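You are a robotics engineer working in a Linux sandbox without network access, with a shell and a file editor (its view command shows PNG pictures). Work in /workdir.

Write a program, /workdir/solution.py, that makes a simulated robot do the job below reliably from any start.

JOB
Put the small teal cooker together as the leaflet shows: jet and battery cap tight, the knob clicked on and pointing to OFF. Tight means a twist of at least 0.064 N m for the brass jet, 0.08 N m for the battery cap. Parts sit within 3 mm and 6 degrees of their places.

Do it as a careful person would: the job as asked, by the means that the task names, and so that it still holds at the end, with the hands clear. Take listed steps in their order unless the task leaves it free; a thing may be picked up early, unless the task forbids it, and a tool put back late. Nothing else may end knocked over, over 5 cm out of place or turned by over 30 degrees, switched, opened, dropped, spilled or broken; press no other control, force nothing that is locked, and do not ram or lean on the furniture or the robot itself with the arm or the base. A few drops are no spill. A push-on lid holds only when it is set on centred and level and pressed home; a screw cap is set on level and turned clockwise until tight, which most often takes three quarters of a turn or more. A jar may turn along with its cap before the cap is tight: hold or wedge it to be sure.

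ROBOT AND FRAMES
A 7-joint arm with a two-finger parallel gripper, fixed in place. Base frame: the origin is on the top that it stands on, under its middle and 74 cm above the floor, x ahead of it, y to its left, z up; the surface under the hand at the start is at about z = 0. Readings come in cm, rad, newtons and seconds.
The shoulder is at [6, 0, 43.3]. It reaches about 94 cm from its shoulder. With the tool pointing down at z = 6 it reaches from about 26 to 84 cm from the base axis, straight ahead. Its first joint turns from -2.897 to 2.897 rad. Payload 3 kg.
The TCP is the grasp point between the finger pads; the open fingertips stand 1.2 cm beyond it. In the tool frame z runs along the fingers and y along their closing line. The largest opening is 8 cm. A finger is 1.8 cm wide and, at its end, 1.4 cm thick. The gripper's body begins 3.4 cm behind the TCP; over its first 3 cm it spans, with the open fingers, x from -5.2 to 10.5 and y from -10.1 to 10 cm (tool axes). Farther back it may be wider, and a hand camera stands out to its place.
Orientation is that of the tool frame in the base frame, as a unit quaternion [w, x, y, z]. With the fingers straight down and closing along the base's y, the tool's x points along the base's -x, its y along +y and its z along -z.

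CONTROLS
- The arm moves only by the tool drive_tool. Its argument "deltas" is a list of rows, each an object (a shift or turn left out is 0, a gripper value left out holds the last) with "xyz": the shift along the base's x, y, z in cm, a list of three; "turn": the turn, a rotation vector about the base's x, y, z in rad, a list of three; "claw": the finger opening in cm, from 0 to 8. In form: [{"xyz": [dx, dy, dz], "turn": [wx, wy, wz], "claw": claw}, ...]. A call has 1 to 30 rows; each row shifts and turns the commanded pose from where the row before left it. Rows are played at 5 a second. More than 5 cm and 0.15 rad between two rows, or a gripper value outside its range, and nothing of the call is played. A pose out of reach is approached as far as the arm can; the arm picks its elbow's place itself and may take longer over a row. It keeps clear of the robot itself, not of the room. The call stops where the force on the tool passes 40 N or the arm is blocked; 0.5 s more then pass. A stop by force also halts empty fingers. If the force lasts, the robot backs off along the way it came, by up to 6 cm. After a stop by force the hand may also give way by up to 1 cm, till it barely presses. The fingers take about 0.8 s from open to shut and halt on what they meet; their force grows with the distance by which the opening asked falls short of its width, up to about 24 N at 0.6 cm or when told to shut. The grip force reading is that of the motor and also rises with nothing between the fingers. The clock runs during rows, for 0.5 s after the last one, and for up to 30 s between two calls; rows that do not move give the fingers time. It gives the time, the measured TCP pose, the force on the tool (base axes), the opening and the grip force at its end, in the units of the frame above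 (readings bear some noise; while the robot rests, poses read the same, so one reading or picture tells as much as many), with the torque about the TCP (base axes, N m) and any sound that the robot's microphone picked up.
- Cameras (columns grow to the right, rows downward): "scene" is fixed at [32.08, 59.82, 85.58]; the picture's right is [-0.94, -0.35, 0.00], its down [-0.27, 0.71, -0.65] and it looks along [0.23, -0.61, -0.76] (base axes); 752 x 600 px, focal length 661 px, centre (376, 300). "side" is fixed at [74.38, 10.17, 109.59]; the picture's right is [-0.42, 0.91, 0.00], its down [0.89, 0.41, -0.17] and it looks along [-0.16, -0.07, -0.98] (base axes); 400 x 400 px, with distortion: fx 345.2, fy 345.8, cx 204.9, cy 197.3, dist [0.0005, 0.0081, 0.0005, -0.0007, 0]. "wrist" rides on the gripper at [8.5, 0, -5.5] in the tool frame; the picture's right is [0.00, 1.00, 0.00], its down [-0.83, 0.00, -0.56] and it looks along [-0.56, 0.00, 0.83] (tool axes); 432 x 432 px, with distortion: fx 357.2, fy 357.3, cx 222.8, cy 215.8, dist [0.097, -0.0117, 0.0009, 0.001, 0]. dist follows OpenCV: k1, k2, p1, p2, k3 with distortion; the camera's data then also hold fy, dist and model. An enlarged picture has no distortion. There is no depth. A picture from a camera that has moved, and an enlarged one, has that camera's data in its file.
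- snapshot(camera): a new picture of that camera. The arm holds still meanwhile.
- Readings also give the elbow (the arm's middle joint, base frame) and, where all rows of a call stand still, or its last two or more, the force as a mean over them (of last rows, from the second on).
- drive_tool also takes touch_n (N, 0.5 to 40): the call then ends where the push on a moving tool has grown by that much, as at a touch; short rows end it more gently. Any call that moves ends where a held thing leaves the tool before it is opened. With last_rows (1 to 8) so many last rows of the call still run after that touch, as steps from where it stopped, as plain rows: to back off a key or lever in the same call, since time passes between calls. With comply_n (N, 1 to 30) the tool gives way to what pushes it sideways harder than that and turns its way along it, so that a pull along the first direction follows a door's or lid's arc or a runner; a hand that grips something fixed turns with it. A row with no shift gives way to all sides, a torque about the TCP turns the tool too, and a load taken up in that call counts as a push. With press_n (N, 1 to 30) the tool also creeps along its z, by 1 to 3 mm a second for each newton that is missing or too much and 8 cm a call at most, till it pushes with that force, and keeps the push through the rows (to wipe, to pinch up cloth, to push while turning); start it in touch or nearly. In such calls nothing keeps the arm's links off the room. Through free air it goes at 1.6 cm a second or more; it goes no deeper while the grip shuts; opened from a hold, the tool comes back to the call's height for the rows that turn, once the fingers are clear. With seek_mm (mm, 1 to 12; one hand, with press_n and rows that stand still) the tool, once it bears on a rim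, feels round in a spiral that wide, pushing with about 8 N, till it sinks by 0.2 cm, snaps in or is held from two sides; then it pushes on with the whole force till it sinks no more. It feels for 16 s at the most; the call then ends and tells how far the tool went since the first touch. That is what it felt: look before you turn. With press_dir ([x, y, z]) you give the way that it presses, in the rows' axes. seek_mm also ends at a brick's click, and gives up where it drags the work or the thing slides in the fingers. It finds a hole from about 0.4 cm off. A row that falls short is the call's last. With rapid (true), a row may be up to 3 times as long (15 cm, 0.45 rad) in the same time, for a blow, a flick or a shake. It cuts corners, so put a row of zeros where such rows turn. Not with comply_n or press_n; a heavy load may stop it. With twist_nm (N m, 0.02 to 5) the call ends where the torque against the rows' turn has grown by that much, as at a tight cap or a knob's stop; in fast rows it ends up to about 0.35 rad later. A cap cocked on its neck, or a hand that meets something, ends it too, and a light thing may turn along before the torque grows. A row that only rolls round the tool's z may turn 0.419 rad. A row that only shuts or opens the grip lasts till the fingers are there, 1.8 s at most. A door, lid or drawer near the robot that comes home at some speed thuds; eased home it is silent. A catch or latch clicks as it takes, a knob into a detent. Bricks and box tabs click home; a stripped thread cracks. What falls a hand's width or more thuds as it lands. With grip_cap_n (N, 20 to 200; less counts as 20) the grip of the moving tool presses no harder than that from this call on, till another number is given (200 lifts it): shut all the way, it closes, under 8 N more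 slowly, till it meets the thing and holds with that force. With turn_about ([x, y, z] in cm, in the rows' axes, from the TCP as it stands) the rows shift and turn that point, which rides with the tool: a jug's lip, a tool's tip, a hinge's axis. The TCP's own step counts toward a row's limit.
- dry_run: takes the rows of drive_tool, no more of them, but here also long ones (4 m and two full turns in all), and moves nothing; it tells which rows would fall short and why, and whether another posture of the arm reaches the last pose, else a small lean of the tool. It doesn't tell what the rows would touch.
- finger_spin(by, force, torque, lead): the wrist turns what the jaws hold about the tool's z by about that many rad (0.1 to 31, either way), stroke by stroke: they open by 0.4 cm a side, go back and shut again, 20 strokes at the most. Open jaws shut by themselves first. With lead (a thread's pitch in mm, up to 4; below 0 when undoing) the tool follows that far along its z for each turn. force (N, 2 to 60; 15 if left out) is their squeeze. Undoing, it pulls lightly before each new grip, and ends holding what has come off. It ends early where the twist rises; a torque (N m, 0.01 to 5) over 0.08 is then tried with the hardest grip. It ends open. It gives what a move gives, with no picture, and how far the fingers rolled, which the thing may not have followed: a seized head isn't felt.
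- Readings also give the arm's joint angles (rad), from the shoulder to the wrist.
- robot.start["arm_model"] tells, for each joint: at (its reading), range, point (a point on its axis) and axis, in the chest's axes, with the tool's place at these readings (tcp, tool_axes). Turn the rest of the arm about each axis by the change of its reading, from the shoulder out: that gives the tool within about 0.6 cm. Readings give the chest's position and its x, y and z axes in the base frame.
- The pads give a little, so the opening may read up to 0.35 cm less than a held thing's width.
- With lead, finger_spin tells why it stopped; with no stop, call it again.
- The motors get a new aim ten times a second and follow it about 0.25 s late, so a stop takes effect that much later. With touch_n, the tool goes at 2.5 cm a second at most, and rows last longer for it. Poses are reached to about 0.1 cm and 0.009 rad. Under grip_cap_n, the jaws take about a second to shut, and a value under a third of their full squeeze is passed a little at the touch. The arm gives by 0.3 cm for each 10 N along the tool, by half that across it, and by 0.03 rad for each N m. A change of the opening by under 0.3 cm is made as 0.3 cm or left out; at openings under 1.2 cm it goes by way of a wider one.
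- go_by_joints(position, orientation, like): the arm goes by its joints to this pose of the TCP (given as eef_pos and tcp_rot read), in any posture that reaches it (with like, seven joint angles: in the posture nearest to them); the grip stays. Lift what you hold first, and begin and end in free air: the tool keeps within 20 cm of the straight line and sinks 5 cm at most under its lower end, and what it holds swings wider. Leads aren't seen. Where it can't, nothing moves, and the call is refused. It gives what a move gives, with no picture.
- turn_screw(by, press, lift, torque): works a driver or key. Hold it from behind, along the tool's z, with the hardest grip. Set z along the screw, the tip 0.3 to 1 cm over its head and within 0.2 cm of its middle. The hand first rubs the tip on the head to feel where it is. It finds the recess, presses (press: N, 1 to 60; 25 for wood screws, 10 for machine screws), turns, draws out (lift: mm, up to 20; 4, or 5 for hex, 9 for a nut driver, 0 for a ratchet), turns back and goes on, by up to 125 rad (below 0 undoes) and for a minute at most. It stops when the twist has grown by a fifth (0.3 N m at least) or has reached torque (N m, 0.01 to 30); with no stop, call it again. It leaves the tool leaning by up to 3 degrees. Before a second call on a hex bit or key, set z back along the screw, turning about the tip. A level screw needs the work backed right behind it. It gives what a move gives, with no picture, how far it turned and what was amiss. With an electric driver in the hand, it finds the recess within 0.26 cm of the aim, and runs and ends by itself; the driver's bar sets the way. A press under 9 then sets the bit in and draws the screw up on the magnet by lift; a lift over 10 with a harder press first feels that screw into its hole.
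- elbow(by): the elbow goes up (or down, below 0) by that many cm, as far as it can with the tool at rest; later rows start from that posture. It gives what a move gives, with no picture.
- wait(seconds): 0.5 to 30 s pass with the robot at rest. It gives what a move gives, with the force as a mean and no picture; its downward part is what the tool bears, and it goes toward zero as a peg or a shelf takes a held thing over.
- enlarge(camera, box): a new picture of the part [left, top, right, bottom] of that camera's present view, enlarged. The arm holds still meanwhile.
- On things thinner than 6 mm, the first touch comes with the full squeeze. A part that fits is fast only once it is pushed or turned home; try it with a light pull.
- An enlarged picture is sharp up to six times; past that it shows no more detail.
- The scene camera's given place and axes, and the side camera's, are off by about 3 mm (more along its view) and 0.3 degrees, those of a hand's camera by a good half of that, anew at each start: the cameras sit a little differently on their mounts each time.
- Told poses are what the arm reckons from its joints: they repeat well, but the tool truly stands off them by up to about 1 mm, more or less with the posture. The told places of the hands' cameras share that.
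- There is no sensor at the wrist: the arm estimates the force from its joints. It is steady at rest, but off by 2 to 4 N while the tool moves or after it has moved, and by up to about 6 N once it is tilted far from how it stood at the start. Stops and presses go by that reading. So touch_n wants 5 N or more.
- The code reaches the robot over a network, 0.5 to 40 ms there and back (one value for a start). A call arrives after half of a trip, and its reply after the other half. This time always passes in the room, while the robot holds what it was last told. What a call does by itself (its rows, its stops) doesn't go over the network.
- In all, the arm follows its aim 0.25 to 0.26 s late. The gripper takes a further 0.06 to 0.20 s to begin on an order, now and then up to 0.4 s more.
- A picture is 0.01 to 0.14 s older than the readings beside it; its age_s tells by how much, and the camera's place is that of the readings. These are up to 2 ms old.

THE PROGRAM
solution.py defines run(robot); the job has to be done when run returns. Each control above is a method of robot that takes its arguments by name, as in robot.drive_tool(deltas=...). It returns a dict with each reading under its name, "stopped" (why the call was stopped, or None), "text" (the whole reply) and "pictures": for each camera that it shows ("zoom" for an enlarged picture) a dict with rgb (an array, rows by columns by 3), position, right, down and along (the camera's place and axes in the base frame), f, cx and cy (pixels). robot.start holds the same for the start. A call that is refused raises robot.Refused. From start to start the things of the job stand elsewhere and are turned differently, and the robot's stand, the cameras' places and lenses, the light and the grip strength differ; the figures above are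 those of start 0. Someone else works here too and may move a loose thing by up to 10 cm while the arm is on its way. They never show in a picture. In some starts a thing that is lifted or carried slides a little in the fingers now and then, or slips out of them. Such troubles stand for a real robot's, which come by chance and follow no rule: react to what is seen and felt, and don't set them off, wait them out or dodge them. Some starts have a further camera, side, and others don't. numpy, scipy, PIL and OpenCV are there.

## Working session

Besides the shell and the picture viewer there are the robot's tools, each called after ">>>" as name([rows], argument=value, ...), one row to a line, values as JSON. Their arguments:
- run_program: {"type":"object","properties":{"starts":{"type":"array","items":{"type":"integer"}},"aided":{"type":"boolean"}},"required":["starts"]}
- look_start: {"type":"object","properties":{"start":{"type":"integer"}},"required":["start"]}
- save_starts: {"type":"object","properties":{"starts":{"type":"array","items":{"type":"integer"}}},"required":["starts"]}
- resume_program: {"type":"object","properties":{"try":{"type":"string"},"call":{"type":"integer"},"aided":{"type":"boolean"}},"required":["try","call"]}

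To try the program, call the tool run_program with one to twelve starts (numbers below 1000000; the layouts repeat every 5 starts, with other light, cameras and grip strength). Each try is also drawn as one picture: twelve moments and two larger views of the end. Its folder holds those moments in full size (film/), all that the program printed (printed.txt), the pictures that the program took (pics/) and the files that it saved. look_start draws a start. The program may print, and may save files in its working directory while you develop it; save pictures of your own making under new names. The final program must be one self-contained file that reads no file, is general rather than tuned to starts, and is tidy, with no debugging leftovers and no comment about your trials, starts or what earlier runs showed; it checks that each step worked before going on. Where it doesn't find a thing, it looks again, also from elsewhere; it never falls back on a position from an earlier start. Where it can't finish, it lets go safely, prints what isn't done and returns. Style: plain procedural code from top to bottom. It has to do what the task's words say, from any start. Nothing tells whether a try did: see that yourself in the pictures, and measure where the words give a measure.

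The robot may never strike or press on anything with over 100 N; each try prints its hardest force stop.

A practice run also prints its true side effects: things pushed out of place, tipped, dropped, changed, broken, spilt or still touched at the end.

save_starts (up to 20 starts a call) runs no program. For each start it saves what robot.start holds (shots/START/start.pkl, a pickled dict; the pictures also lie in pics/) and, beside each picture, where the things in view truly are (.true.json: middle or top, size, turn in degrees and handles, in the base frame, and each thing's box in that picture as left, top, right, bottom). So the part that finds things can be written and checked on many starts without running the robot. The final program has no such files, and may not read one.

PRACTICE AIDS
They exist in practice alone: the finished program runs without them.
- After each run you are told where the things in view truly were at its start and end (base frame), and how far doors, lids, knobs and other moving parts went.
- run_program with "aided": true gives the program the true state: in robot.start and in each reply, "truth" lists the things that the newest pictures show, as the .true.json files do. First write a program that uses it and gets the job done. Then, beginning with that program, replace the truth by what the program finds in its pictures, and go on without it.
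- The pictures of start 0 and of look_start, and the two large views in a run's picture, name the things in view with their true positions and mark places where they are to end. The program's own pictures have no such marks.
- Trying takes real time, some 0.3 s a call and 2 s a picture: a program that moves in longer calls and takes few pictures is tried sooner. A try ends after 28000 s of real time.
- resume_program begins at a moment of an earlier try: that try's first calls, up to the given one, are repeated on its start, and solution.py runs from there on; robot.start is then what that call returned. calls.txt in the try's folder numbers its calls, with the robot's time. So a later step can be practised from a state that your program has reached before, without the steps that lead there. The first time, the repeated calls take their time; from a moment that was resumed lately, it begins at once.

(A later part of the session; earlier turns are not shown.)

```bash
cd /workdir; cat src/f_steps.py; cat my/sl.sh my/build.sh my/x4.py my/dev.py
```

```text
# ---------------------------------------------------------------------------------------------- handling

def spins(name):
    """Turns about its own axis that leave a part looking the same."""
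    return np.array([turn(z=angle) for angle in np.arange(0, 360, SHAPES[name].period or 15)])


def grip_on(name, lean):
    """The tool's pose in a part's frame while it holds the part."""
    corner = 1.2 * np.cos(np.radians(lean)) + 0.9 * np.sin(np.radians(lean))
    return shift(PARTS[name].offset, 0, PARTS[name].tips + corner) @ tool_axes(0, lean)


def seat_of(job, name):
    """The pose at which a part comes to rest on the cooker, with its x towards the back, where OFF is."""
    return job.things['cooker'] @ shift(*PARTS[name].site, PARTS[name].seat) @ turn(z=90)


def hover_over(job, name, leans):
    """Go to a pose just short of the best grip on a part. Returns that grip, as the tool's pose in the part's frame."""
    flips = [turn(), turn(z=180)] if name == 'knob' else [turn()]
    options = [(spin, flip @ grip_on(name, lean), lean) for spin in spins(name) for flip in flips for lean in leans]
    tools = np.array([job.things[name] @ spin @ grip for spin, grip, _ in options])
    lifted = shift(z=1.5) @ tools
    choices = np.stack([lifted @ shift(z=-5.5), tools, lifted], 1)
    ignore = [name]
    if job.things[name][2, 3] > 3:
        ignore += ['cooker', *(other for other, pose in job.things.items() if apart(pose, job.things[name]) < 1)]
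    gaps = np.min([clearance(job, choices[:, k], job.opening, ignore) for k in range(3)], 0)
    costs = strain(job.arm, tools) + strain(job.arm, choices[:, 0]) + 2 * np.maximum(0, 1.5 - gaps)
    costs += [0.03 * lean for _, _, lean in options]
    if name == 'knob':
        costs += strain(job.arm, [seat_of(job, name) @ grip for _, grip, _ in options])
    spin, grip, _ = options[travel_to_best(job, choices, np.where(gaps > 0, costs, np.inf))]
    job.things[name] = job.things[name] @ spin
    return grip


def get_clear(job):
    """Lift the hand off its work: straight up, or along its fingers where the robot's stand is near."""
    if box_distance(*job.boxes['plate'], place_of(job.tool)[None])[0] < 9:
        go_straight(job, shift(z=1.5) @ job.tool)
        go_straight(job, job.tool @ shift(z=-5.5))
    else:
        below = [pose[2, 3] + SHAPES[name].height for name, pose in job.things.items()
                 if name not in ('cooker', job.held) and apart(pose, job.tool) < SHAPES[name].radius + 3]
        lowest = job.things[job.held][2, 3] if job.held else job.tool[2, 3] - 1.5
        go_straight(job, shift(z=np.clip(max(below + [4]) + 1.5 - lowest, 0, 12)) @ job.tool)


def reach_for(job, name, leans):
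    """Bring the open jaws round a part, and make sure that it lies between them."""
    set_jaws(job, PARTS[name].width + PARTS[name].play)
    grip = hover_over(job, name, leans)
    for reach, twist in ((0.8, 10), (0.5, 2), (0.4, 2)):
        pose = measure(job, name, job.things[name], [reach, reach, 0.005, 0.1, 0.1, twist * bool(SHAPES[name].period)])
        if pose is None:
            break
        job.things[name] = level(pose)
        goal = job.things[name] @ grip
        if is_near(job.tool, goal, 0.2, 3):
            return
        if not is_near(job.tool, goal, 4, 180):
            go_straight(job, goal @ shift(z=-3.5))
        feel_towards(job, goal, 0.4)
    get_clear(job)
    lose(job, name)
    raise Setback(f'the {name} is not where it was seen')


def pick_up(job, name):
    reach_for(job, name, PARTS[name].leans)
    set_jaws(job, 0)
    if abs(job.opening - PARTS[name].width) > 0.25:
        set_jaws(job, PARTS[name].width + PARTS[name].play)
        get_clear(job)
        lose(job, name)
        raise Setback(f'the jaws did not close on the {name} as they should')
    job.held, job.taken_at = name, job.tool
    job.grip = np.linalg.inv(job.tool) @ job.things[name]
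    job.grip[1, 3] = 0
    get_clear(job)


def measure_grip(job):
    """See whether the held part has slid in the fingers, and if so, how it sits now."""
    name, expected = job.held, job.things[job.held]
    for reach in ([0.3, 0.03, 0.3, 0.5, 4, 0.5], [0.9, 0.03, 1.2, 0.5, 24, 0.5]):
        pose = measure(job, name, expected, reach, place_of(job.tool))
        if pose is not None:
            pose = drawn_towards(job, name, pose, expected)
            if not is_near(pose, expected, 0.1, 2):
                job.things[name], job.grip = pose, np.linalg.inv(job.tool) @ pose
            return
    raise Setback(f'the {name} is not seen clearly in the fingers')


def peeking_offset(job, guide, above):
    """The shift of the held part, from a pose above its place, that shows the camera most of the guide."""
    best = (-np.inf, None)
    for back, up in lattice([-3, -1.5, 0, 1.5, 3, 4.5, 6], [0, 2, 4]):
        pose = above @ shift(-back, 0, up)
        tool = pose @ np.linalg.inv(job.grip)
        view = make_view(job, job.robot.start['pictures']['wrist'], tool @ job.eye, tool)
        others = [(SHAPES[job.held], pose)] + [(SHAPES[name], job.things[name]) for name in job.done if name != guide]
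        share = in_sight(view, SHAPES[guide], job.things[guide], others).mean()
        best = max(best, (share - 0.012 * (abs(back) + up), shift(-back, 0, up)), key=lambda pair: pair[0])
    return best[1]


def carry_to_cooker(job, name):
    """Bring the held part over its place. Returns its seat as measured there, and the lift that clears the site."""
    part = PARTS[name]
    seats = seat_of(job, name) @ spins(name)
    top = max(pose[2, 3] + SHAPES[other].height for other, pose in job.things.items()
              if other not in (name, 'cooker', 'boss') and apart(pose, seats[0]) < 1) if job.done else part.entry
    lift = shift(z=max(top, DECK) + 0.9 - part.seat)
    held_from = np.linalg.inv(job.grip)
    peek = peeking_offset(job, part.guide, lift @ seats[0])
    choices = np.stack([lift @ seats @ peek @ held_from, lift @ seats @ held_from,
                        shift(z=max(0, part.entry - 2.5 - part.seat)) @ seats @ held_from], 1)
    ignore = ['cooker', *(other for other, pose in job.things.items() if apart(pose, seats[0]) < 1)]
    gaps = np.minimum(clearance(job, choices[:, 0], job.opening), clearance(job, choices[:, 2], job.opening + 1.2, ignore))
    costs = strain(job.arm, choices[:, 0]) + strain(job.arm, choices[:, 2]) + 2 * np.maximum(0, 1.5 - gaps)
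    seat = seats[travel_to_best(job, choices, np.where(gaps > 0, costs, np.inf))]
    guide = measure(job, part.guide, job.things[part.guide], [0.5, 0.5, 0.05, 0.1, 0.1, 0])
    if guide is None:
        job.cooker_in_doubt = True
        raise Setback(f'the {part.guide} is not where it was seen')
    return shift(*(guide - seat)[:2, 3]) @ seat, lift


def set_down(job, name):
    """Lower the held part onto its place until it bears, let it go and see how it lies.

    Where it bears too high, the tool feels round for the way in.
    """
    part = PARTS[name]
    seat, lift = carry_to_cooker(job, name)
    measure_grip(job)
    for _ in range(3):
        goal = seat @ np.linalg.inv(job.grip)
        go_straight(job, lift @ goal)
        feel_towards(job, shift(z=part.entry + 0.4 - part.seat) @ goal, 0.3)
        feel_towards(job, shift(z=-0.5) @ goal, 0.13)
        measure_grip(job)
        if job.things[name][2, 3] > part.release:
            take_in(job, job.robot.drive_tool(deltas=[{}] * 5, press_n=10, seek_mm=4, press_dir=[0, 0, -1]))
            measure_grip(job)
        if job.things[name][2, 3] < part.release:
            job.held = None
            set_jaws(job, part.width + 1.2)
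            inspect(job, name, seat)
            return
        get_clear(job)
        measure_grip(job)
    job.cooker_in_doubt = True
    raise Setback(f'the {name} does not go into its place')


def inspect(job, name, expected):
    """Draw the open hand back and measure how a part lies, from a second side where it seems amiss."""
    get_clear(job)
    middle, period = middle_of(name, expected), SHAPES[name].period
    for swing in (0, 80):
        move_to_view(job, middle, 12 + 2 * extent(name), heading(job.tool) - inward(job, middle) + swing, 0)
        pose = measure(job, name, expected, [0.5, 0.5, 0.7, 5, 5, 30 if period == 60 else 6 * bool(period)], least=0.4)
        if pose is not None:
            job.things[name] = drawn_towards(job, name, pose, expected)
            if lies_in_place(job, name, expected[2, 3] + 0.2):
                return
    if pose is None:
        lose(job, name)
        raise Setback(f'the {name} is not seen in its place')


def lies_in_place(job, name, highest):
    """Whether a part was last seen centred, level and rightly turned on its site, no higher than given."""
    if name not in job.things or job.held == name:
        return False
    pose, period = np.linalg.inv(seat_of(job, name)) @ job.things[name], SHAPES[name].period
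    twist = (heading(pose) + period / 2) % period - period / 2 if period >= 90 else 0
    return (apart(pose, np.eye(4)) < 0.27 and tilt(pose) < 4.5 and abs(twist) < 4.5
            and PARTS[name].end - 0.25 < job.things[name][2, 3] < highest)


def screw_home(job, name):
    """Turn a part that sits on its thread clockwise until the twist has risen to its torque."""
    part = PARTS[name]
    reach_for(job, name, leans=(0,))
    for _ in range(5):
        reply = take_in(job, job.robot.finger_spin(by=20, force=15, torque=part.torque, lead=part.pitch))
        if reply['stopped']:
            break
    set_jaws(job, part.width + 1.6)
    inspect(job, name, shift(z=part.end - job.things[name][2, 3]) @ job.things[name])
    if 'torque asked for' not in str(reply['stopped']):
        raise Setback(f'the {name} did not come tight')


def click_home(job, name):
    """Press on the knob with the shut fingertips, a little harder each time, until it snaps onto its stem."""
    knob = job.things[name]
    set_jaws(job, 0)
    tools = np.array([level(knob) @ shift(z=SHAPES[name].height + 1.2) @ tool_axes(yaw) for yaw in (0, 180)])
    choices = np.stack([shift(z=2) @ tools, tools], 1)
    goal = tools[travel_to_best(job, choices, strain(job.arm, tools))]
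    go_straight(job, shift(z=0.7) @ goal)
    feel_towards(job, shift(z=-0.6) @ goal, 0.13)
    depth, snapped = 0.0, False
    while not snapped and job.push < 32 and depth < 2:
        depth += 0.15
        snapped = 'snap' in take_in(job, job.robot.drive_tool(deltas=[{'xyz': [0, 0, -0.15]}]))['text']
    take_in(job, job.robot.drive_tool(deltas=[{'xyz': [0, 0, (depth + 0.5) / 3]}] * 3))
    set_jaws(job, 5)
    inspect(job, name, knob)
    if not snapped:
        raise Setback(f'the {name} did not click')


def fit_part(job, name):
    """One step of the leaflet, taken up at whatever stage it has reached."""
    part = PARTS[name]
    if job.cooker_in_doubt:
        put_back(job)
        find_cooker(job)
        job.cooker_in_doubt = False
    if name not in job.things:
        find_parts(job, [name])
        if name not in job.things:
            raise Setback(f'the {name} was not found')
    if not lies_in_place(job, name, part.seat + 0.2):
        if job.held is None:
            pick_up(job, name)
        set_down(job, name)
        if not lies_in_place(job, name, part.seat + 0.2):
            raise Setback(f'the {name} does not lie as it should')
    if part.pitch:
        screw_home(job, name)
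    if name == 'knob':
        click_home(job, name)
    if not lies_in_place(job, name, part.end + 0.2):
        raise Setback(f'the {name} is not home')
    job.done.append(name)


def persist(job, step, *arguments, tries=7):
    """Try a step until it works. Returns whether it did."""
    for attempt in range(tries):
        try:
            if attempt:
                get_clear(job)
            step(job, *arguments)
            return True
        except (Setback, job.robot.Refused) as setback:
            print(f'Setback: {setback}.')
    return False


def put_back(job):
    """Set a part that is still held down where it was taken."""
    if job.held:
        goal = job.taken_at
        travel_to_best(job, [[shift(z=1.5) @ goal @ shift(z=-5.5)]], [0])
        go_straight(job, shift(z=1.5) @ goal)
        feel_towards(job, goal, 0.13)
        width, job.held = PARTS[job.held].width, None
        set_jaws(job, width + 1.2)
        get_clear(job)


def begin(robot):
    """The state of the job at its start."""
    model, chest = robot.start['arm_model'], np.array(robot.start['chest position'])
    tool = shift(*(chest + model['tcp']))
    tool[:3, :3] = Rotation.from_matrix(np.transpose(model['tool_axes'])).as_matrix()
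    low, high = np.transpose(model['range'])
    arm = SimpleNamespace(at=np.array(model['at']), low=low, high=high, points=chest + model['point'], tool=tool,
                          axes=model['axis'] / np.linalg.norm(model['axis'], axis=1, keepdims=True))
    plate = (shift(*arm.points[0] - [0, 0, 33.3]), (-30, -12.5, -3), (8.7, 21.5, 0))
    job = SimpleNamespace(robot=robot, arm=arm, boxes={'plate': plate}, things={}, last_seen={}, done=[], held=None,
                          grip=None, taken_at=None, mount=np.eye(4), cooker_in_doubt=False)
    take_in(job, robot.start)
    job.eye = np.linalg.inv(job.tool) @ camera_pose(robot.start['pictures']['wrist'])
    return job


def run(robot):
    job = begin(robot)
    if persist(job, find_cooker, tries=2) and persist(job, calibrate_camera, tries=3):
        find_parts(job, list(PARTS))
        for name in PARTS:
            if not persist(job, fit_part, name):
                break
            print(f'The {name} is in place.')
    persist(job, put_back, tries=2)
    persist(job, get_clear, tries=1)
    missing = [name for name in PARTS if name not in job.done]
    print(f'Not done: {", ".join(missing)}.' if missing else 'The cooker is put together.')
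# slides: in-hand errors against truth, setbacks
for d in $(ls -d /workdir/runs/$1*); do echo "== $(basename $d) $(grep END $d/log.txt)"; grep -E "PRINT (Setback|Not|One)|CRASH|Error|passed its|DRY|HELD" $d/log.txt | cut -c1-${C:-150}; done
cd /workdir; cat src/[a-z]_*.py > my/final.py
if [ "$1" = final ]; then cp my/final.py solution.py; else cat my/final.py my/dev.py $1 > solution.py; fi
python3 -m pyflakes my/final.py 2>/dev/null; python3 -c "import ast;ast.parse(open('solution.py').read())"; wc -l my/final.py

_fp=find_parts; _NF=[0]
def find_parts(job,wanted):
    _fp(job,wanted)
    if any(n not in job.things for n in wanted): raise SystemExit('dev: not found')
_run0=_run
def _run(robot):
    try: _run0(robot)
    except SystemExit as e: print('Not done:',e)
_pr=print
def print(*a):
    _log('PRINT',*a)
    if not str(a[0]).endswith('in place.'): _b.print(str(a[0])[:110])


# ---- dev only
import pickle as _pk, time as _time, builtins as _b, traceback as _tb
_LOG=open('log.txt','a'); _N=[0]; _T=[0.0]; _C=[0]; _TRUTH={}; _JOB=[None]
FULL={'jet':'brass jet','mixing tube':'mixing tube','air collar':'copper air collar','spill dish':'spill dish','burner cup':'burner cup','flame ring':'brass flame ring','burner disc':'black burner disc','battery':'spark battery','battery cap':'battery cap','dial ring':'chrome dial ring','knob':'pointer knob','pot rest':'black pot rest'}
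def _log(*a): _b.print('%d %.0f'%(_C[0],_T[0]),*a,file=_LOG,flush=True)
def print(*a): _log('PRINT',*a); _b.print(*a)
def _f(v,n=2): return '['+' '.join('%.*f'%(n,x) for x in v)+']'
class _Proxy:
    def __init__(s,r): s._r=r; s.start=r.start; s.Refused=r.Refused
    def __getattr__(s,k):
        f=getattr(s._r,k)
        def g(**kw):
            r=f(**kw); _C[0]+=1; _T[0]=r.get('time_s',_T[0])
            for t in r.get('truth',[]): _TRUTH[t['name']]=(_C[0],t)
            if 'eef_pos' in r:
                ex=' '.join(l for l in r['text'].split('\n') if l.startswith(('heard','out of','fingers rolled','strokes','seek','felt','press')))
                _log('.',k,len(kw.get('deltas',[])),'touch' if 'touch_n' in kw else '',_f(r['eef_pos']),'F',_f(r['contact_force'],1),'op',r['opening'],'J',_f(r['joint angles']),ex,('STOP '+r['stopped'][:70]) if r['stopped'] else '')
            elif k=='dry_run' and 'would fall short' in r: _log('DRY',r['text'][:150])
            return r
        return g
_fit,_measure,_begin,_look=fit,measure,begin,look
def look(job,*a,**k):
    v=_look(job,*a,**k); _N[0]+=1; v.n=_N[0]; v.call=_C[0]
    _pk.dump(dict(png=cv2.imencode('.png',v.rgb)[1],pose=v.pose,f=v.f,centre=v.centre,screens=v.screens,things=dict(job.things),boxes=dict(job.boxes),held=job.held,tool=job.tool,args=(a,k)),open('v%03d.pkl'%v.n,'wb'))
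    return v
def fit(view,name,guess,reach,others=(),pivot=None):
    t=_time.process_time(); pose,s=_fit(view,name,guess,reach,others,pivot); d=np.linalg.inv(guess)@pose
    who=_tb.extract_stack()[-3].name if _tb.extract_stack()[-2].name=='measure' else 'closeup' if view.f>400 and _tb.extract_stack()[-2].name=='identify' else '-'+_tb.extract_stack()[-2].name
    tr=_TRUTH.get(FULL.get(name)); e=''
    if tr and tr[0]==view.call: e='TRUE err '+_f(place_of(pose)-np.r_[tr[1]['centre'][:2],tr[1]['foot_top_z'][0]])+' tilt %s yaw %s'%(tr[1]['tilt'],tr[1]['yaw'])
    _log('FIT' if who[0]!='-' else 'fit','v%d'%view.n,who,'|'+name+'|','s %.2f'%s,_f(place_of(pose)),'yaw %.1f tilt %.1f'%(heading(pose),tilt(pose)),'d',_f(place_of(d)),'t %.1f'%(_time.process_time()-t),e)
    _pk.dump((view.n,who,name,guess,reach,pivot,pose,s),open('fits.pkl','ab'))
    return pose,s
def _wrap(n):
    f=globals()[n]
    def g(job,*a,**k):
        if n!='measure_grip': _log('>',n,*[x for x in a if isinstance(x,str)])
        if n=='fit_part': _pk.dump({k:v for k,v in vars(job).items() if k!='robot'},open('job_%d.pkl'%_C[0],'wb'))
        _g=job.grip; r=f(job,*a,**k)
        if n=='measure_grip' and job.held:
            tr=_TRUTH.get(FULL[job.held])
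            if tr and tr[0]==_C[0]:
                e=place_of(job.things[job.held])-np.r_[tr[1]['centre'][:2],tr[1]['foot_top_z'][0]]
                _log('HELD' if abs(e).max()>.2 or tr[1]['tilt']>2 or not is_near(job.grip,_g,.001,.01) else 'held',job.held,'err',_f(e),'true tilt',tr[1]['tilt'],'est tilt %.1f'%tilt(job.things[job.held]),'change',_f(place_of(np.linalg.inv(_g)@job.grip)))
        if n=='hover_over': _log('GRIP',a[0],'yaw %.0f lean %.0f'%(heading(job.tool),180-tilt(job.tool)))
        if n=='calibrate_camera': _log('MOUNT',_f(place_of(job.mount),3),_f(place_of(job.things['cooker'])),'%.2f'%heading(job.things['cooker']))
        return r
    globals()[n]=g
for _n in 'measure_grip find_cooker calibrate_camera search fit_part hover_over pick_up set_down screw_home click_home put_back'.split(): _wrap(_n)
_run=run
def run(robot):
    t=_time.time()
    try: _run(_Proxy(robot))
    except Exception: _log('CRASH',_tb.format_exc()); raise
    _log('END real %.0f cpu %.0f'%(_time.time()-t,_time.process_time()))
```

```bash
cd /workdir; sh my/sl.sh 024; cat my/lg.sh my/sf.py my/ed.py
```

```text
== 024_start1 370 605 END real 878 cpu 38
214 336 DRY would fall short: row 15, 16 (row 15: the arm would meet the robot's body; short by 1.2 cm and 0.0 rad; no clear posture reaches the last 
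241 371 PRINT Setback: the battery cap is not where it was seen.
260 389 HELD battery cap err [-0.03 -0.02 0.10] true tilt 0 est tilt 0.7 change [-0.06 -0.01 0.10]
360 591 HELD pot rest err [0.05 0.13 0.21] true tilt 0 est tilt 0.5 change [-0.09 -0.01 0.12]
== 024_start10 61 64 END real 104 cpu 16
44 45 PRINT Setback: the jet is not where it was seen.
50 52 PRINT Setback: there is no clear way to the pose that is needed.
52 54 PRINT Setback: there is no clear way to the pose that is needed.
54 56 PRINT Setback: there is no clear way to the pose that is needed.
56 59 PRINT Setback: there is no clear way to the pose that is needed.
58 61 PRINT Setback: there is no clear way to the pose that is needed.
60 63 PRINT Setback: there is no clear way to the pose that is needed.
61 64 PRINT Not done: jet, mixing tube, air collar, spill dish, burner cup, flame ring, burner disc, battery, battery cap, dial ring, knob, pot rest.
== 024_start11 366 594 END real 838 cpu 37
211 328 DRY would fall short: row 15, 16 (row 15: the arm would meet the robot's body; short by 1.1 cm and 0.0 rad; no clear posture reaches the last 
238 362 PRINT Setback: the battery cap is not where it was seen.
360 588 HELD pot rest err [0.00 0.04 0.09] true tilt 0 est tilt 0.2 change [-0.07 0.01 0.09]
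== 024_start12 370 607 END real 895 cpu 39
130 242 PRINT Setback: the spill dish slipped out of the fingers.
== 024_start2 373 607 END real 869 cpu 38
53 53 HELD jet err [-0.07 -0.07 0.09] true tilt 0 est tilt 0.3 change [0.10 0.05 -0.07]
119 232 HELD air collar err [-0.05 -0.04 -0.10] true tilt 0 est tilt 0.2 change [-0.01 0.00 -0.13]
137 249 HELD spill dish err [-0.07 0.03 0.30] true tilt 0 est tilt 0.1 change [0.00 0.00 0.00]
141 256 HELD spill dish err [-0.12 -0.07 0.22] true tilt 0 est tilt 0.3 change [0.00 0.00 0.00]
185 306 HELD flame ring err [-0.12 0.04 0.07] true tilt 0 est tilt 1.1 change [0.06 0.01 0.09]
286 509 HELD dial ring err [-0.03 -0.01 0.07] true tilt 1 est tilt 0.3 change [0.09 0.02 -0.07]
344 572 PRINT Setback: the pot rest slipped out of the fingers.
363 594 HELD pot rest err [-0.03 -0.01 0.22] true tilt 1 est tilt 0.2 change [0.00 0.00 0.00]
== 024_start3 358 609 END real 933 cpu 37
221 356 HELD battery err [0.13 0.03 0.07] true tilt 0 est tilt 1.0 change [-0.12 0.01 -0.03]
225 364 HELD battery err [0.01 -0.06 0.02] true tilt 1 est tilt 1.1 change [0.16 0.00 -0.01]
306 547 HELD knob err [0.13 0.09 -0.53] true tilt 1 est tilt 3.2 change [-0.07 0.00 -0.47]
310 552 HELD knob err [0.28 0.23 -0.30] true tilt 3 est tilt 0.3 change [0.00 0.00 0.00]
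312 556 HELD knob err [0.30 0.18 -0.23] true tilt 3 est tilt 1.8 change [-0.09 0.02 0.09]
== 024_start4 379 619 END real 881 cpu 40
130 243 PRINT Setback: there is no clear way to the pose that is needed.
180 302 HELD flame ring err [-0.07 0.12 0.29] true tilt 2 est tilt 1.4 change [0.07 -0.00 -0.23]
184 307 HELD flame ring err [-0.04 0.10 0.20] true tilt 0 est tilt 0.0 change [-0.00 -0.00 0.00]
223 349 PRINT Setback: the battery is not where it was seen.
305 534 HELD dial ring err [-0.03 0.11 0.17] true tilt 1 est tilt 0.5 change [0.09 0.01 -0.04]
329 560 HELD knob err [0.09 0.00 -0.38] true tilt 0 est tilt 2.2 change [-0.08 -0.00 -0.51]
333 567 HELD knob err [0.27 0.00 -0.14] true tilt 2 est tilt 1.8 change [-0.10 0.00 0.22]
349 581 . drive_tool 1  [40.74 -32.36 11.01] F [0.9 -0.8 2.2] op 0.0 J [-0.87 0.49 0.09 2.42 -0.17 0.24 -0.59] heard: snap STOP stopped in row 1: the 
== 024_start7 403 644 END real 938 cpu 41
224 354 HELD battery err [0.13 0.02 -0.04] true tilt 0 est tilt 0.9 change [-0.07 0.01 -0.08]
289 518 HELD dial ring err [-0.06 -0.01 0.80] true tilt 12 est tilt 12.4 change [0.05 0.01 0.05]
292 526 HELD dial ring err [0.08 -0.05 0.03] true tilt 0 est tilt 0.2 change [-0.11 0.00 0.04]
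312 546 PRINT Setback: the knob is not seen clearly in the fingers.
318 550 PRINT Setback: the knob is not seen clearly in the fingers.
337 568 PRINT Setback: the knob does not lie as it should.
== 024_start8 371 624 END real 921 cpu 42
87 193 PRINT Setback: the mixing tube is not where it was seen.
127 240 HELD air collar err [-0.18 0.05 0.29] true tilt 0 est tilt 0.4 change [0.16 0.00 -0.13]
132 251 HELD air collar err [-0.18 -0.03 0.26] true tilt 0 est tilt 0.3 change [-0.00 0.00 0.00]
194 321 HELD flame ring err [-0.21 -0.03 0.18] true tilt 0 est tilt 0.3 change [0.12 0.02 -0.09]
361 609 HELD pot rest err [0.42 -0.37 1.35] true tilt 7 est tilt 6.4 change [0.92 -0.00 -0.79]
365 618 HELD pot rest err [0.23 -0.18 0.23] true tilt 0 est tilt 0.1 change [0.00 0.00 0.00]
== 024_start9 409 650 END real 983 cpu 45
43 42 PRINT Setback: the jet is not where it was seen.
141 258 PRINT Setback: there is no clear way to the pose that is needed.
234 365 PRINT Setback: the battery is not where it was seen.
252 380 PRINT Setback: the battery is not where it was seen.
295 429 HELD battery cap err [-0.01 0.04 0.04] true tilt 0 est tilt 0.1 change [0.13 0.01 -0.03]
399 637 HELD pot rest err [-0.13 0.08 0.18] true tilt 0 est tilt 0.1 change [-0.07 0.01 0.15]
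# usage: lg.sh [run number] [egrep pattern]
d=$(ls -d /workdir/runs/${1:-}* | tail -1); echo $d; grep -E "${2:-FIT|PRINT|MOUNT|GRIP|STOP|DRY|CRASH|END|heard|Error|File}" $d/log.txt | cut -c1-${C:-190}
exec(open('/workdir/my/vt.py').read())
ims=[]; N=int(sys.argv[1])
for a in sys.argv[2:]:
    run,ns=a.split(':'); F=fits(run)
    for n in map(int,ns.split(',')):
        v=getview(run,n); fs=[f for f in F if f[0]==n and f[1][0]!='-']; sc=1320/N/432
        if fs:
            f=fs[-1]; job=SimpleNamespace(things=v.d['things'])
            ims.append(draw(v,f[2],f[6],neighbours(job,f[2],f[6]),scale=sc,txt='v%d %s %.2f'%(n,f[1],f[7])))
        else: ims.append(cv2.putText(cv2.resize(v.rgb,(1320//N,1320//N),interpolation=cv2.INTER_AREA),'v%d'%n,(3,14),0,.5,(255,255,0),1))
save('/workdir/my/m.png',grid(ims,N))
class E:
    def __init__(s,p): s.p='/workdir/src/'+p; s.s=open(s.p).read()
    def rep(s,a,b):
        assert s.s.count(a)>=1,a
        s.s=s.s.replace(a,b); s.w(); return s
    def cut(s,a,b,new=''):
        i=s.s.index(a); j=s.s.index(b,i) if b else len(s.s)
        s.s=s.s[:i]+new+s.s[j:]; s.w(); return s
    def w(s): open(s.p,'w').write(s.s)
```

```bash
cd /workdir; ls runs/024_start10 | head -40; C=200 sh my/lg.sh 024_start10 'FIT|PRINT|GRIP|> ' | tail -32; cat my/vt.py
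```

```text
calls.txt
film
film.png
fits.pkl
job_38.pkl
job_45.pkl
job_51.pkl
job_53.pkl
job_55.pkl
job_57.pkl
job_59.pkl
log.txt
pics
printed.txt
solution.py
v001.pkl
v002.pkl
v003.pkl
v004.pkl
v005.pkl
v006.pkl
v007.pkl
v008.pkl
v009.pkl
v010.pkl
v011.pkl
v012.pkl
v013.pkl
v014.pkl
v015.pkl
v016.pkl
v017.pkl
v018.pkl
v019.pkl
v020.pkl
v021.pkl
v022.pkl
v023.pkl
v024.pkl
v025.pkl
39 40 > hover_over jet
42 44 GRIP jet yaw 105 lean 15
43 44 FIT v25 reach_for |jet| s 0.03 [71.38 -14.07 1.00] yaw 111.4 tilt 0.0 d [-0.50 -0.34 -0.00] t 0.3 TRUE err [5.88 2.53 0.00] tilt 0 yaw 116.0
44 45 PRINT Setback: the jet is not where it was seen.
45 46 > fit_part jet
45 46 > search
49 49 FIT v27 closeup |jet| s 0.56 [64.28 -17.23 1.00] yaw 25.6 tilt 0.0 d [0.04 0.00 0.00] t 0.2 TRUE err [-0.02 -0.03 0.00] tilt 0 yaw 115.0
49 49 > pick_up jet
50 52 > hover_over jet
50 52 PRINT Setback: there is no clear way to the pose that is needed.
51 54 > fit_part jet
51 54 > pick_up jet
52 54 > hover_over jet
52 54 PRINT Setback: there is no clear way to the pose that is needed.
53 56 > fit_part jet
53 56 > pick_up jet
54 56 > hover_over jet
54 56 PRINT Setback: there is no clear way to the pose that is needed.
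55 58 > fit_part jet
55 58 > pick_up jet
56 59 > hover_over jet
56 59 PRINT Setback: there is no clear way to the pose that is needed.
57 60 > fit_part jet
57 60 > pick_up jet
58 61 > hover_over jet
58 61 PRINT Setback: there is no clear way to the pose that is needed.
59 62 > fit_part jet
59 62 > pick_up jet
60 63 > hover_over jet
60 63 PRINT Setback: there is no clear way to the pose that is needed.
60 63 > put_back
61 64 PRINT Not done: jet, mixing tube, air collar, spill dish, burner cup, flame ring, burner disc, battery, battery cap, dial ring, knob, pot rest.
import sys; sys.path.insert(0,'/workdir/my')
from lib import load,truth,save,grid
import pickle,glob,json,time
for f in sorted(glob.glob('/workdir/src/[a-z]_*.py')): exec(open(f).read())
np.set_printoptions(precision=2,suppress=True,linewidth=160)
def mkview(p,corr=np.eye(4)):
    pose=np.eye(4); pose[:3,:3]=np.column_stack([p['right'],p['down'],p['along']]); pose[:3,3]=p['position']
    return SimpleNamespace(rgb=p['rgb'],pose=pose@corr,f=p['f'],centre=np.array([p['cx'],p['cy']]),fields={},screens=[],size=np.array(p['rgb'].shape[1::-1]))
def draw(view,name,pose,others=(),scale=1,txt=''):
    im=cv2.resize(view.rgb,None,fx=scale,fy=scale,interpolation=cv2.INTER_CUBIC); im=(255*(im/255.)**0.7).astype(np.uint8)
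    s=SHAPES[name]; seen=in_sight(view,s,pose,others)
    for u in project(view,moved(pose,s.points[seen]))*scale: cv2.circle(im,(int(u[0]*16-8),int(u[1]*16-8)),14,(255,0,255),-1,cv2.LINE_AA,4)
    cv2.putText(im,txt,(3,14),0,0.5,(255,255,0),1); return im
FULL={'jet':'brass jet','mixing tube':'mixing tube','air collar':'copper air collar','spill dish':'spill dish','burner cup':'burner cup','flame ring':'brass flame ring','burner disc':'black burner disc','battery':'spark battery','battery cap':'battery cap','dial ring':'chrome dial ring','knob':'pointer knob','pot rest':'black pot rest'}
def getview(run,n):
    d=pickle.load(open(glob.glob(f'/workdir/runs/{run}*')[0]+'/v%03d.pkl'%n,'rb'))
    v=SimpleNamespace(rgb=cv2.imdecode(d['png'],1),pose=d['pose'],f=d['f'],centre=d['centre'],screens=d['screens'],fields={},n=n)
    v.d=d; v.size=np.array(v.rgb.shape[1::-1])
    return v
def fits(run):
    out=[]; f=open(glob.glob(f'/workdir/runs/{run}*')[0]+'/fits.pkl','rb')
    while True:
        try: out.append(pickle.load(f))
        except EOFError: return out
```

View /workdir/runs/024_start10/film.png

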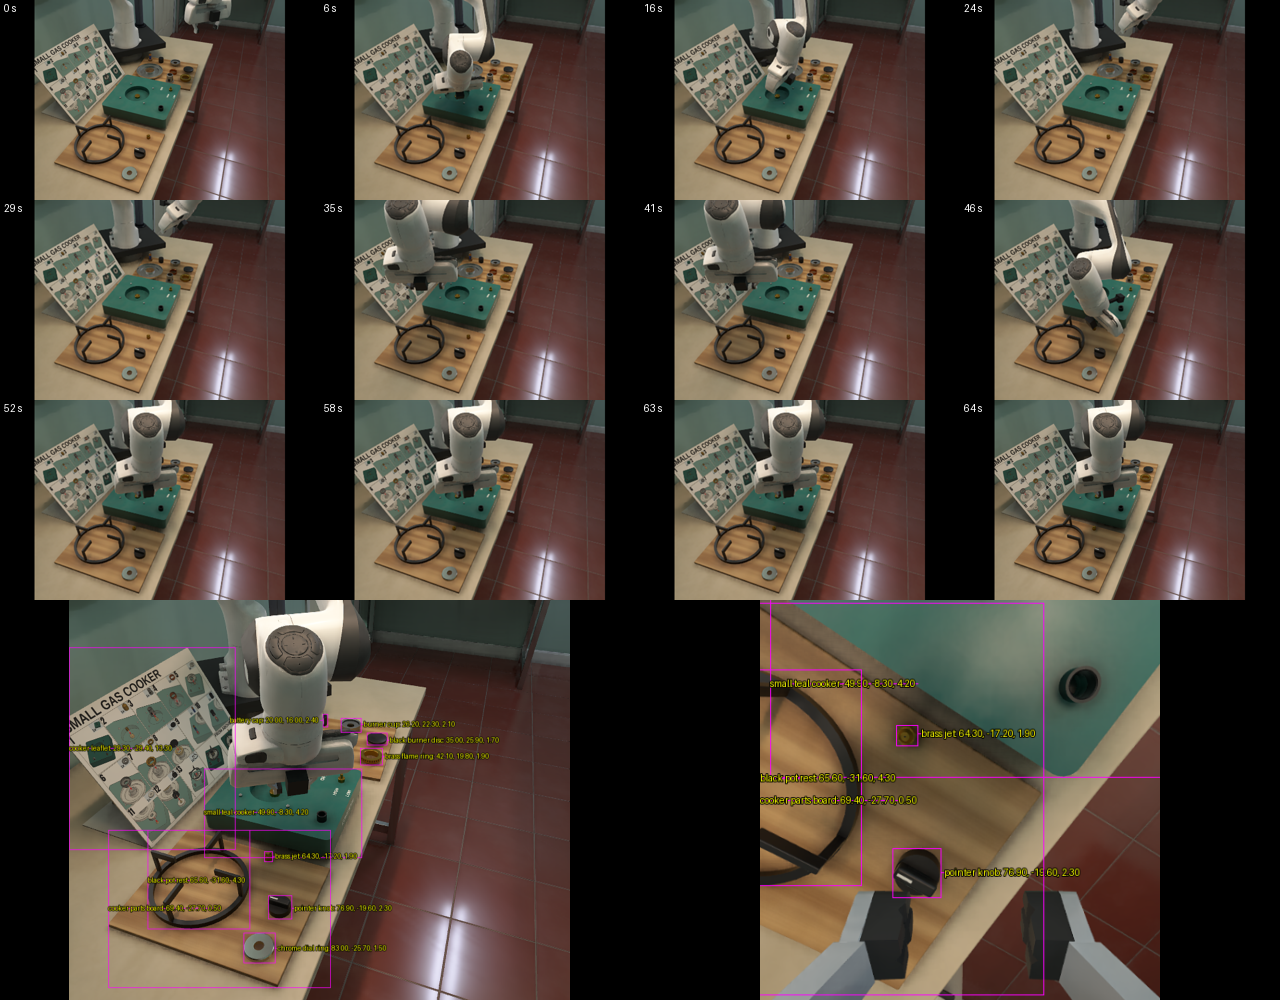

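```bash
cd /workdir; grep -E "^(12[2-9]|13[0-4]) " runs/024_start4/log.txt | cut -c1-170; echo; grep -E "^(21[4-9]|22[0-9]|23[0-6]) " runs/024_start4/log.txt | grep -v " fit " | cut -c1-190; echo;  grep -E "^(34[2-9]|35[0-2]) " runs/024_start4/log.txt | cut -c1-150
```

```text
122 234 . drive_tool 2  [27.56 -40.54 13.09] F [-0.4 2.8 -0.7] op 6.66 J [-0.66 0.50 -0.39 2.29 0.30 0.70 -0.23]  
122 234 > hover_over spill dish
124 236 . drive_tool 9  [23.42 -18.08 8.63] F [1.7 2.0 2.9] op 6.66 J [-0.61 0.47 -0.25 2.63 0.56 0.80 -0.11]  
124 236 GRIP spill dish yaw 105 lean 40
125 236 FIT v47 reach_for |spill dish| s 0.62 [22.54 -14.64 1.00] yaw 105.0 tilt 0.0 d [0.09 -0.00 0.00] t 0.2 TRUE err [-0.06 0.06 -0.00] tilt 0 yaw 91.0
126 238 . drive_tool 3  [23.08 -16.78 5.71] F [0.0 1.5 1.7] op 6.66 J [-0.63 0.56 -0.19 2.62 0.64 0.72 -0.17]  
127 240 . drive_tool 9 touch [22.48 -14.66 2.99] F [0.8 2.7 1.7] op 6.66 J [-0.66 0.65 -0.12 2.62 0.73 0.64 -0.23]  
128 240 FIT v48 reach_for |spill dish| s 0.65 [22.56 -14.65 1.00] yaw 105.0 tilt 0.0 d [-0.02 -0.02 0.00] t 0.1 TRUE err [-0.04 0.05 -0.00] tilt 0 yaw 91.0
129 242 . drive_tool 2  [22.50 -14.66 3.00] F [1.1 2.7 1.8] op 5.48 J [-0.65 0.65 -0.12 2.62 0.73 0.64 -0.22]  
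130 243 . drive_tool 4  [22.47 -14.65 7.55] F [0.0 2.6 -1.8] op 5.48 J [-0.60 0.48 -0.19 2.71 0.65 0.71 -0.14]  
130 243 > set_down spill dish
130 243 PRINT Setback: there is no clear way to the pose that is needed.
131 246 . drive_tool 3  [22.44 -14.62 9.07] F [0.5 2.8 -1.0] op 5.48 J [-0.59 0.42 -0.21 2.74 0.61 0.74 -0.11]  
132 247 . drive_tool 4  [23.37 -18.05 13.31] F [-0.8 2.7 -1.5] op 5.48 J [-0.58 0.29 -0.31 2.70 0.45 0.88 -0.01]  
132 247 > fit_part spill dish
132 247 > set_down spill dish
134 250 . drive_tool 8  [25.99 -37.72 11.13] F [1.1 0.6 0.6] op 5.48 J [-0.71 0.68 -0.36 2.06 0.24 1.16 -0.18]  

214 341 . drive_tool 13  [22.49 -3.16 9.49] F [1.3 -0.3 0.5] op 3.37 J [-0.14 0.46 -0.06 2.73 0.09 0.85 -0.04]  
214 341 GRIP battery yaw 165 lean 52
215 341 FIT v71 reach_for |battery| s 0.61 [18.33 -1.91 1.00] yaw 165.0 tilt 0.0 d [0.03 -0.07 0.00] t 0.1 TRUE err [-0.07 -0.01 0.00] tilt 0 yaw 91.0
216 342 . drive_tool 3  [21.01 -2.59 6.69] F [0.6 2.5 2.3] op 3.37 J [-0.15 0.57 -0.04 2.73 0.12 0.76 -0.05]  
217 345 . drive_tool 9 touch [18.86 -2.11 5.01] F [-0.5 3.0 2.3] op 3.37 J [-0.15 0.63 -0.02 2.76 0.13 0.65 -0.06]  STOP stopped in row 9: the force on the tool changed by as much as was ask
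218 345 FIT v72 reach_for |battery| s 0.75 [18.33 -1.92 1.00] yaw 165.0 tilt 0.0 d [0.00 0.01 0.00] t 0.1 TRUE err [-0.07 -0.02 0.00] tilt 0 yaw 91.0
219 346 . drive_tool 2 touch [18.87 -2.08 5.05] F [-1.0 2.5 4.9] op 3.37 J [-0.15 0.63 -0.03 2.76 0.13 0.66 -0.06]  STOP stopped in row 2: the force on the tool changed by as much as was ask
220 346 FIT v73 reach_for |battery| s 0.76 [18.32 -1.93 1.00] yaw 165.0 tilt 0.0 d [0.00 0.01 0.00] t 0.1 TRUE err [-0.08 -0.03 0.00] tilt 0 yaw 91.0
221 347 . drive_tool 2 touch [18.82 -2.07 4.96] F [-0.5 2.1 3.8] op 3.37 J [-0.15 0.63 -0.02 2.76 0.13 0.65 -0.06]  STOP stopped in row 2: the force on the tool changed by as much as was ask
222 348 . drive_tool 3  [18.80 -2.05 6.43] F [-0.4 1.5 -0.1] op 3.37 J [-0.15 0.58 -0.03 2.78 0.12 0.71 -0.05]  
223 349 . drive_tool 4  [23.05 -3.16 9.83] F [-1.7 2.4 1.2] op 3.37 J [-0.14 0.46 -0.06 2.72 0.09 0.89 -0.03]  
223 349 PRINT Setback: the battery is not where it was seen.
224 351 . drive_tool 3  [23.08 -3.10 11.27] F [-0.5 3.9 0.0] op 3.37 J [-0.13 0.40 -0.06 2.73 0.09 0.93 -0.03]  
225 352 . drive_tool 4  [27.32 -4.25 14.66] F [-0.8 2.4 -0.6] op 3.37 J [-0.13 0.33 -0.08 2.64 0.07 1.09 -0.01]  
225 352 > fit_part battery
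225 352 > search
227 353 . drive_tool 4  [26.96 -3.25 20.10] F [-0.6 2.3 -0.6] op 3.37 J [-0.10 0.07 -0.06 2.74 0.00 1.16 -0.01]  
229 353 FIT v75 closeup |battery cap| s 0.60 [24.61 -1.55 1.00] yaw 0.0 tilt 0.0 d [0.03 -0.10 0.00] t 0.1 TRUE err [0.01 -0.05 0.00] tilt 0 yaw 91.0
230 353 FIT v76 closeup |battery| s 0.61 [18.34 -1.95 1.00] yaw -0.0 tilt 0.0 d [-0.02 -0.02 0.00] t 0.1 TRUE err [-0.06 -0.05 0.00] tilt 0 yaw 91.0
230 353 > pick_up battery
231 355 . drive_tool 2  [26.98 -3.25 20.10] F [-0.6 2.3 -0.3] op 3.37 J [-0.10 0.07 -0.06 2.74 0.00 1.16 -0.01]  
231 355 > hover_over battery
233 357 . drive_tool 5  [22.50 -3.01 9.47] F [-0.3 3.0 2.4] op 3.37 J [-0.14 0.46 -0.06 2.73 0.09 0.85 -0.03]  
233 357 GRIP battery yaw 165 lean 52
234 357 FIT v77 reach_for |battery| s 0.61 [18.33 -1.95 1.00] yaw 165.0 tilt 0.0 d [0.01 -0.00 0.00] t 0.1 TRUE err [-0.07 -0.05 0.00] tilt 0 yaw 91.0
235 358 . drive_tool 3  [21.00 -2.60 6.71] F [1.8 2.7 -0.7] op 3.37 J [-0.14 0.57 -0.04 2.73 0.11 0.76 -0.05]  
236 360 . drive_tool 9 touch [18.35 -1.93 4.56] F [2.1 1.7 0.7] op 3.37 J [-0.15 0.65 -0.02 2.76 0.13 0.64 -0.06]  

342 574 . drive_tool 3  [40.71 -32.37 11.90] F [0.4 -0.2 3.1] op 0.0 J [-0.88 0.47 0.10 2.44 -0.17 0.25 -0.59]  
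343 576 . drive_tool 10 touch [40.73 -32.35 11.12] F [0.3 -0.7 2.4] op 0.0 J [-0.87 0.49 0.09 2.43 -0.17 0.23 -0.59]  STOP stopped in row 8: the force
344 577 . drive_tool 1  [40.74 -32.36 11.11] F [-0.4 -0.2 6.0] op 0.0 J [-0.87 0.49 0.09 2.43 -0.17 0.23 -0.59]  
345 578 . drive_tool 1  [40.74 -32.36 11.11] F [-1.6 0.8 9.4] op 0.0 J [-0.87 0.49 0.09 2.43 -0.17 0.23 -0.59]  
346 578 . drive_tool 1  [40.75 -32.36 11.10] F [-2.3 1.6 12.5] op 0.0 J [-0.87 0.49 0.09 2.42 -0.17 0.24 -0.59]  
347 579 . drive_tool 1  [40.75 -32.37 11.09] F [-3.8 3.1 17.5] op 0.0 J [-0.87 0.49 0.09 2.42 -0.17 0.24 -0.59]  
348 580 . drive_tool 1  [40.75 -32.38 11.08] F [-4.4 3.7 20.3] op 0.0 J [-0.87 0.49 0.09 2.42 -0.17 0.24 -0.59]  
349 581 . drive_tool 1  [40.74 -32.36 11.01] F [0.9 -0.8 2.2] op 0.0 J [-0.87 0.49 0.09 2.42 -0.17 0.24 -0.59] heard: snap STOP stopped in row 1: the 
350 582 . drive_tool 3  [40.72 -32.37 12.44] F [0.4 0.4 -0.8] op 0.0 J [-0.88 0.45 0.10 2.44 -0.16 0.27 -0.60]  
351 583 . drive_tool 2  [40.73 -32.38 12.45] F [0.2 0.6 -0.9] op 5.03 J [-0.88 0.45 0.10 2.44 -0.16 0.27 -0.60]  
352 584 . drive_tool 3  [40.72 -32.39 13.01] F [-0.4 0.5 -1.7] op 5.03 J [-0.89 0.43 0.11 2.44 -0.16 0.28 -0.60]  
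```

```bash
cd /workdir; grep -E "battery\||PRINT|GRIP battery" runs/024_start9/log.txt | grep -v " fit " | cut -c1-190; echo; grep -E "mixing tube\||GRIP mix" runs/024_start8/log.txt | grep -v " fit " | cut -c1-190
```

```text
30 22 FIT v18 closeup |battery| s 0.52 [18.42 -1.77 1.00] yaw 0.0 tilt 0.0 d [-0.02 -0.06 0.00] t 0.1 TRUE err [0.02 0.13 0.00] tilt 0 yaw 91.0
43 42 PRINT Setback: the jet is not where it was seen.
87 192 PRINT The jet is in place.
109 217 PRINT The mixing tube is in place.
132 248 PRINT The air collar is in place.
141 258 PRINT Setback: there is no clear way to the pose that is needed.
156 276 PRINT The spill dish is in place.
178 301 PRINT The burner cup is in place.
200 326 PRINT The flame ring is in place.
222 351 PRINT The burner disc is in place.
225 356 GRIP battery yaw 165 lean 52
226 356 FIT v74 reach_for |battery| s 0.57 [18.42 -1.93 1.00] yaw 165.0 tilt 0.0 d [-0.05 0.15 0.00] t 0.1 TRUE err [0.02 -0.03 0.00] tilt 0 yaw 91.0
229 360 FIT v75 reach_for |battery| s 0.74 [18.40 -1.96 1.00] yaw 165.0 tilt 0.0 d [0.02 0.04 0.00] t 0.1 TRUE err [-0.00 -0.06 0.00] tilt 0 yaw 91.0
231 361 FIT v76 reach_for |battery| s 0.73 [18.39 -1.96 1.00] yaw 165.0 tilt 0.0 d [0.01 0.01 0.00] t 0.1 TRUE err [-0.01 -0.06 0.00] tilt 0 yaw 91.0
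234 365 PRINT Setback: the battery is not where it was seen.
240 368 FIT v78 closeup |battery| s 0.57 [18.37 -1.86 1.00] yaw 0.0 tilt 0.0 d [-0.04 0.01 0.00] t 0.1 TRUE err [-0.03 0.04 0.00] tilt 0 yaw 91.0
243 372 GRIP battery yaw 165 lean 52
244 372 FIT v79 reach_for |battery| s 0.57 [18.41 -1.92 1.00] yaw 165.0 tilt 0.0 d [-0.06 0.05 0.00] t 0.1 TRUE err [0.01 -0.02 0.00] tilt 0 yaw 91.0
247 375 FIT v80 reach_for |battery| s 0.72 [18.39 -1.94 1.00] yaw 165.0 tilt 0.0 d [0.01 0.03 0.00] t 0.1 TRUE err [-0.01 -0.04 0.00] tilt 0 yaw 91.0
249 377 FIT v81 reach_for |battery| s 0.73 [18.41 -1.95 1.00] yaw 165.0 tilt 0.0 d [-0.02 0.00 0.00] t 0.1 TRUE err [0.01 -0.05 0.00] tilt 0 yaw 91.0
252 380 PRINT Setback: the battery is not where it was seen.
259 384 FIT v84 closeup |battery| s 0.56 [18.39 -1.85 1.00] yaw 0.0 tilt 0.0 d [0.05 0.00 0.00] t 0.1 TRUE err [-0.01 0.05 0.00] tilt 0 yaw 91.0
262 387 GRIP battery yaw 165 lean 52
263 387 FIT v85 reach_for |battery| s 0.58 [18.43 -1.90 1.00] yaw 165.0 tilt 0.0 d [-0.05 0.04 0.00] t 0.1 TRUE err [0.03 -0.00 0.00] tilt 0 yaw 91.0
266 391 FIT v86 reach_for |battery| s 0.69 [18.37 -1.95 1.00] yaw 165.0 tilt 0.0 d [0.05 0.06 0.00] t 0.1 TRUE err [-0.03 -0.05 0.00] tilt 0 yaw 91.0
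273 399 FIT v88 measure_grip |battery| s 0.65 [46.13 -48.16 8.44] yaw 163.7 tilt 0.2 d [-0.10 -0.00 -0.22] t 0.1 TRUE err [0.03 -0.06 -0.16] tilt 0 yaw 89.0
277 407 FIT v89 measure_grip |battery| s 0.74 [40.27 -46.26 5.72] yaw 163.5 tilt 0.6 d [0.04 -0.01 -0.13] t 0.1 TRUE err [-0.03 -0.06 -0.08] tilt 0 yaw 89.0
282 412 FIT v90 inspect |battery| s 0.51 [40.20 -46.37 4.14] yaw 163.6 tilt 0.5 d [0.08 0.16 0.14] t 0.2 TRUE err [-0.10 -0.07 0.14] tilt 0 yaw 89.0
282 412 PRINT The battery is in place.
285 417 GRIP battery cap yaw 180 lean 40
309 446 GRIP battery cap yaw 134 lean 1
320 540 PRINT The battery cap is in place.
343 574 PRINT The dial ring is in place.
385 617 PRINT The knob is in place.
408 649 PRINT The pot rest is in place.
409 650 PRINT The cooker is put together.

26 24 FIT v14 closeup |mixing tube| s 0.73 [39.53 11.04 1.00] yaw -45.8 tilt 0.0 d [0.06 0.02 0.01] t 0.2 TRUE err [-0.07 -0.16 0.00] tilt 0 yaw 134.0
79 185 GRIP mixing tube yaw 134 lean 28
80 185 FIT v35 reach_for |mixing tube| s 0.66 [39.49 11.15 1.00] yaw 137.7 tilt 0.0 d [0.11 -0.04 0.00] t 0.3 TRUE err [-0.11 -0.05 0.00] tilt 0 yaw 134.0
83 189 FIT v36 reach_for |mixing tube| s 0.55 [39.51 11.18 1.00] yaw 135.2 tilt 0.0 d [0.01 -0.04 0.00] t 0.2 TRUE err [-0.09 -0.02 0.00] tilt 0 yaw 134.0
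85 190 FIT v37 reach_for |mixing tube| s 0.55 [39.50 11.16 1.00] yaw 132.9 tilt 0.0 d [-0.01 0.02 0.00] t 0.2 TRUE err [-0.10 -0.04 0.00] tilt 0 yaw 134.0
92 197 FIT v39 closeup |mixing tube| s 0.75 [39.50 11.10 1.00] yaw -105.0 tilt 0.0 d [0.02 0.00 0.00] t 0.3 TRUE err [-0.10 -0.10 0.00] tilt 0 yaw 134.0
95 204 GRIP mixing tube yaw 165 lean 15
96 204 FIT v40 reach_for |mixing tube| s 0.59 [39.50 11.17 1.00] yaw 172.5 tilt 0.0 d [0.02 -0.07 0.00] t 0.3 TRUE err [-0.10 -0.03 0.00] tilt 0 yaw 134.0
99 208 FIT v41 reach_for |mixing tube| s 0.57 [39.53 11.16 1.00] yaw 174.4 tilt 0.0 d [-0.03 -0.00 0.00] t 0.2 TRUE err [-0.07 -0.04 0.00] tilt 0 yaw 134.0
105 214 FIT v43 measure_grip |mixing tube| s 0.61 [50.90 -9.70 11.61] yaw 139.9 tilt 0.1 d [0.02 0.00 0.02] t 0.1 TRUE err [-0.10 -0.00 0.01] tilt 0 yaw 99.0
109 221 FIT v44 measure_grip |mixing tube| s 0.63 [48.63 -7.64 4.06] yaw 139.7 tilt 0.2 d [0.05 0.01 0.05] t 0.1 TRUE err [-0.07 0.06 0.06] tilt 0 yaw 99.0
114 225 FIT v45 inspect |mixing tube| s 0.64 [48.63 -7.67 4.01] yaw 138.1 tilt 0.1 d [-0.06 -0.01 0.01] t 0.4 TRUE err [-0.07 0.03 0.01] tilt 0 yaw 99.0
126 240 FIT v48 carry_to_cooker |mixing tube| s 0.57 [48.64 -7.68 4.02] yaw 138.1 tilt 0.1 d [-0.02 0.00 0.01] t 0.3 TRUE err [-0.06 0.02 0.02] tilt 0 yaw 99.0
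149 268 FIT v54 carry_to_cooker |mixing tube| s 0.62 [48.66 -7.68 4.02] yaw 138.1 tilt 0.1 d [-0.03 -0.02 0.01] t 0.3 TRUE err [-0.04 -0.08 0.02] tilt 0 yaw 97.0
171 295 FIT v60 carry_to_cooker |mixing tube| s 0.71 [48.65 -7.64 4.02] yaw 138.1 tilt 0.1 d [0.00 -0.04 0.01] t 0.3 TRUE err [-0.05 -0.04 0.02] tilt 0 yaw 97.0
```

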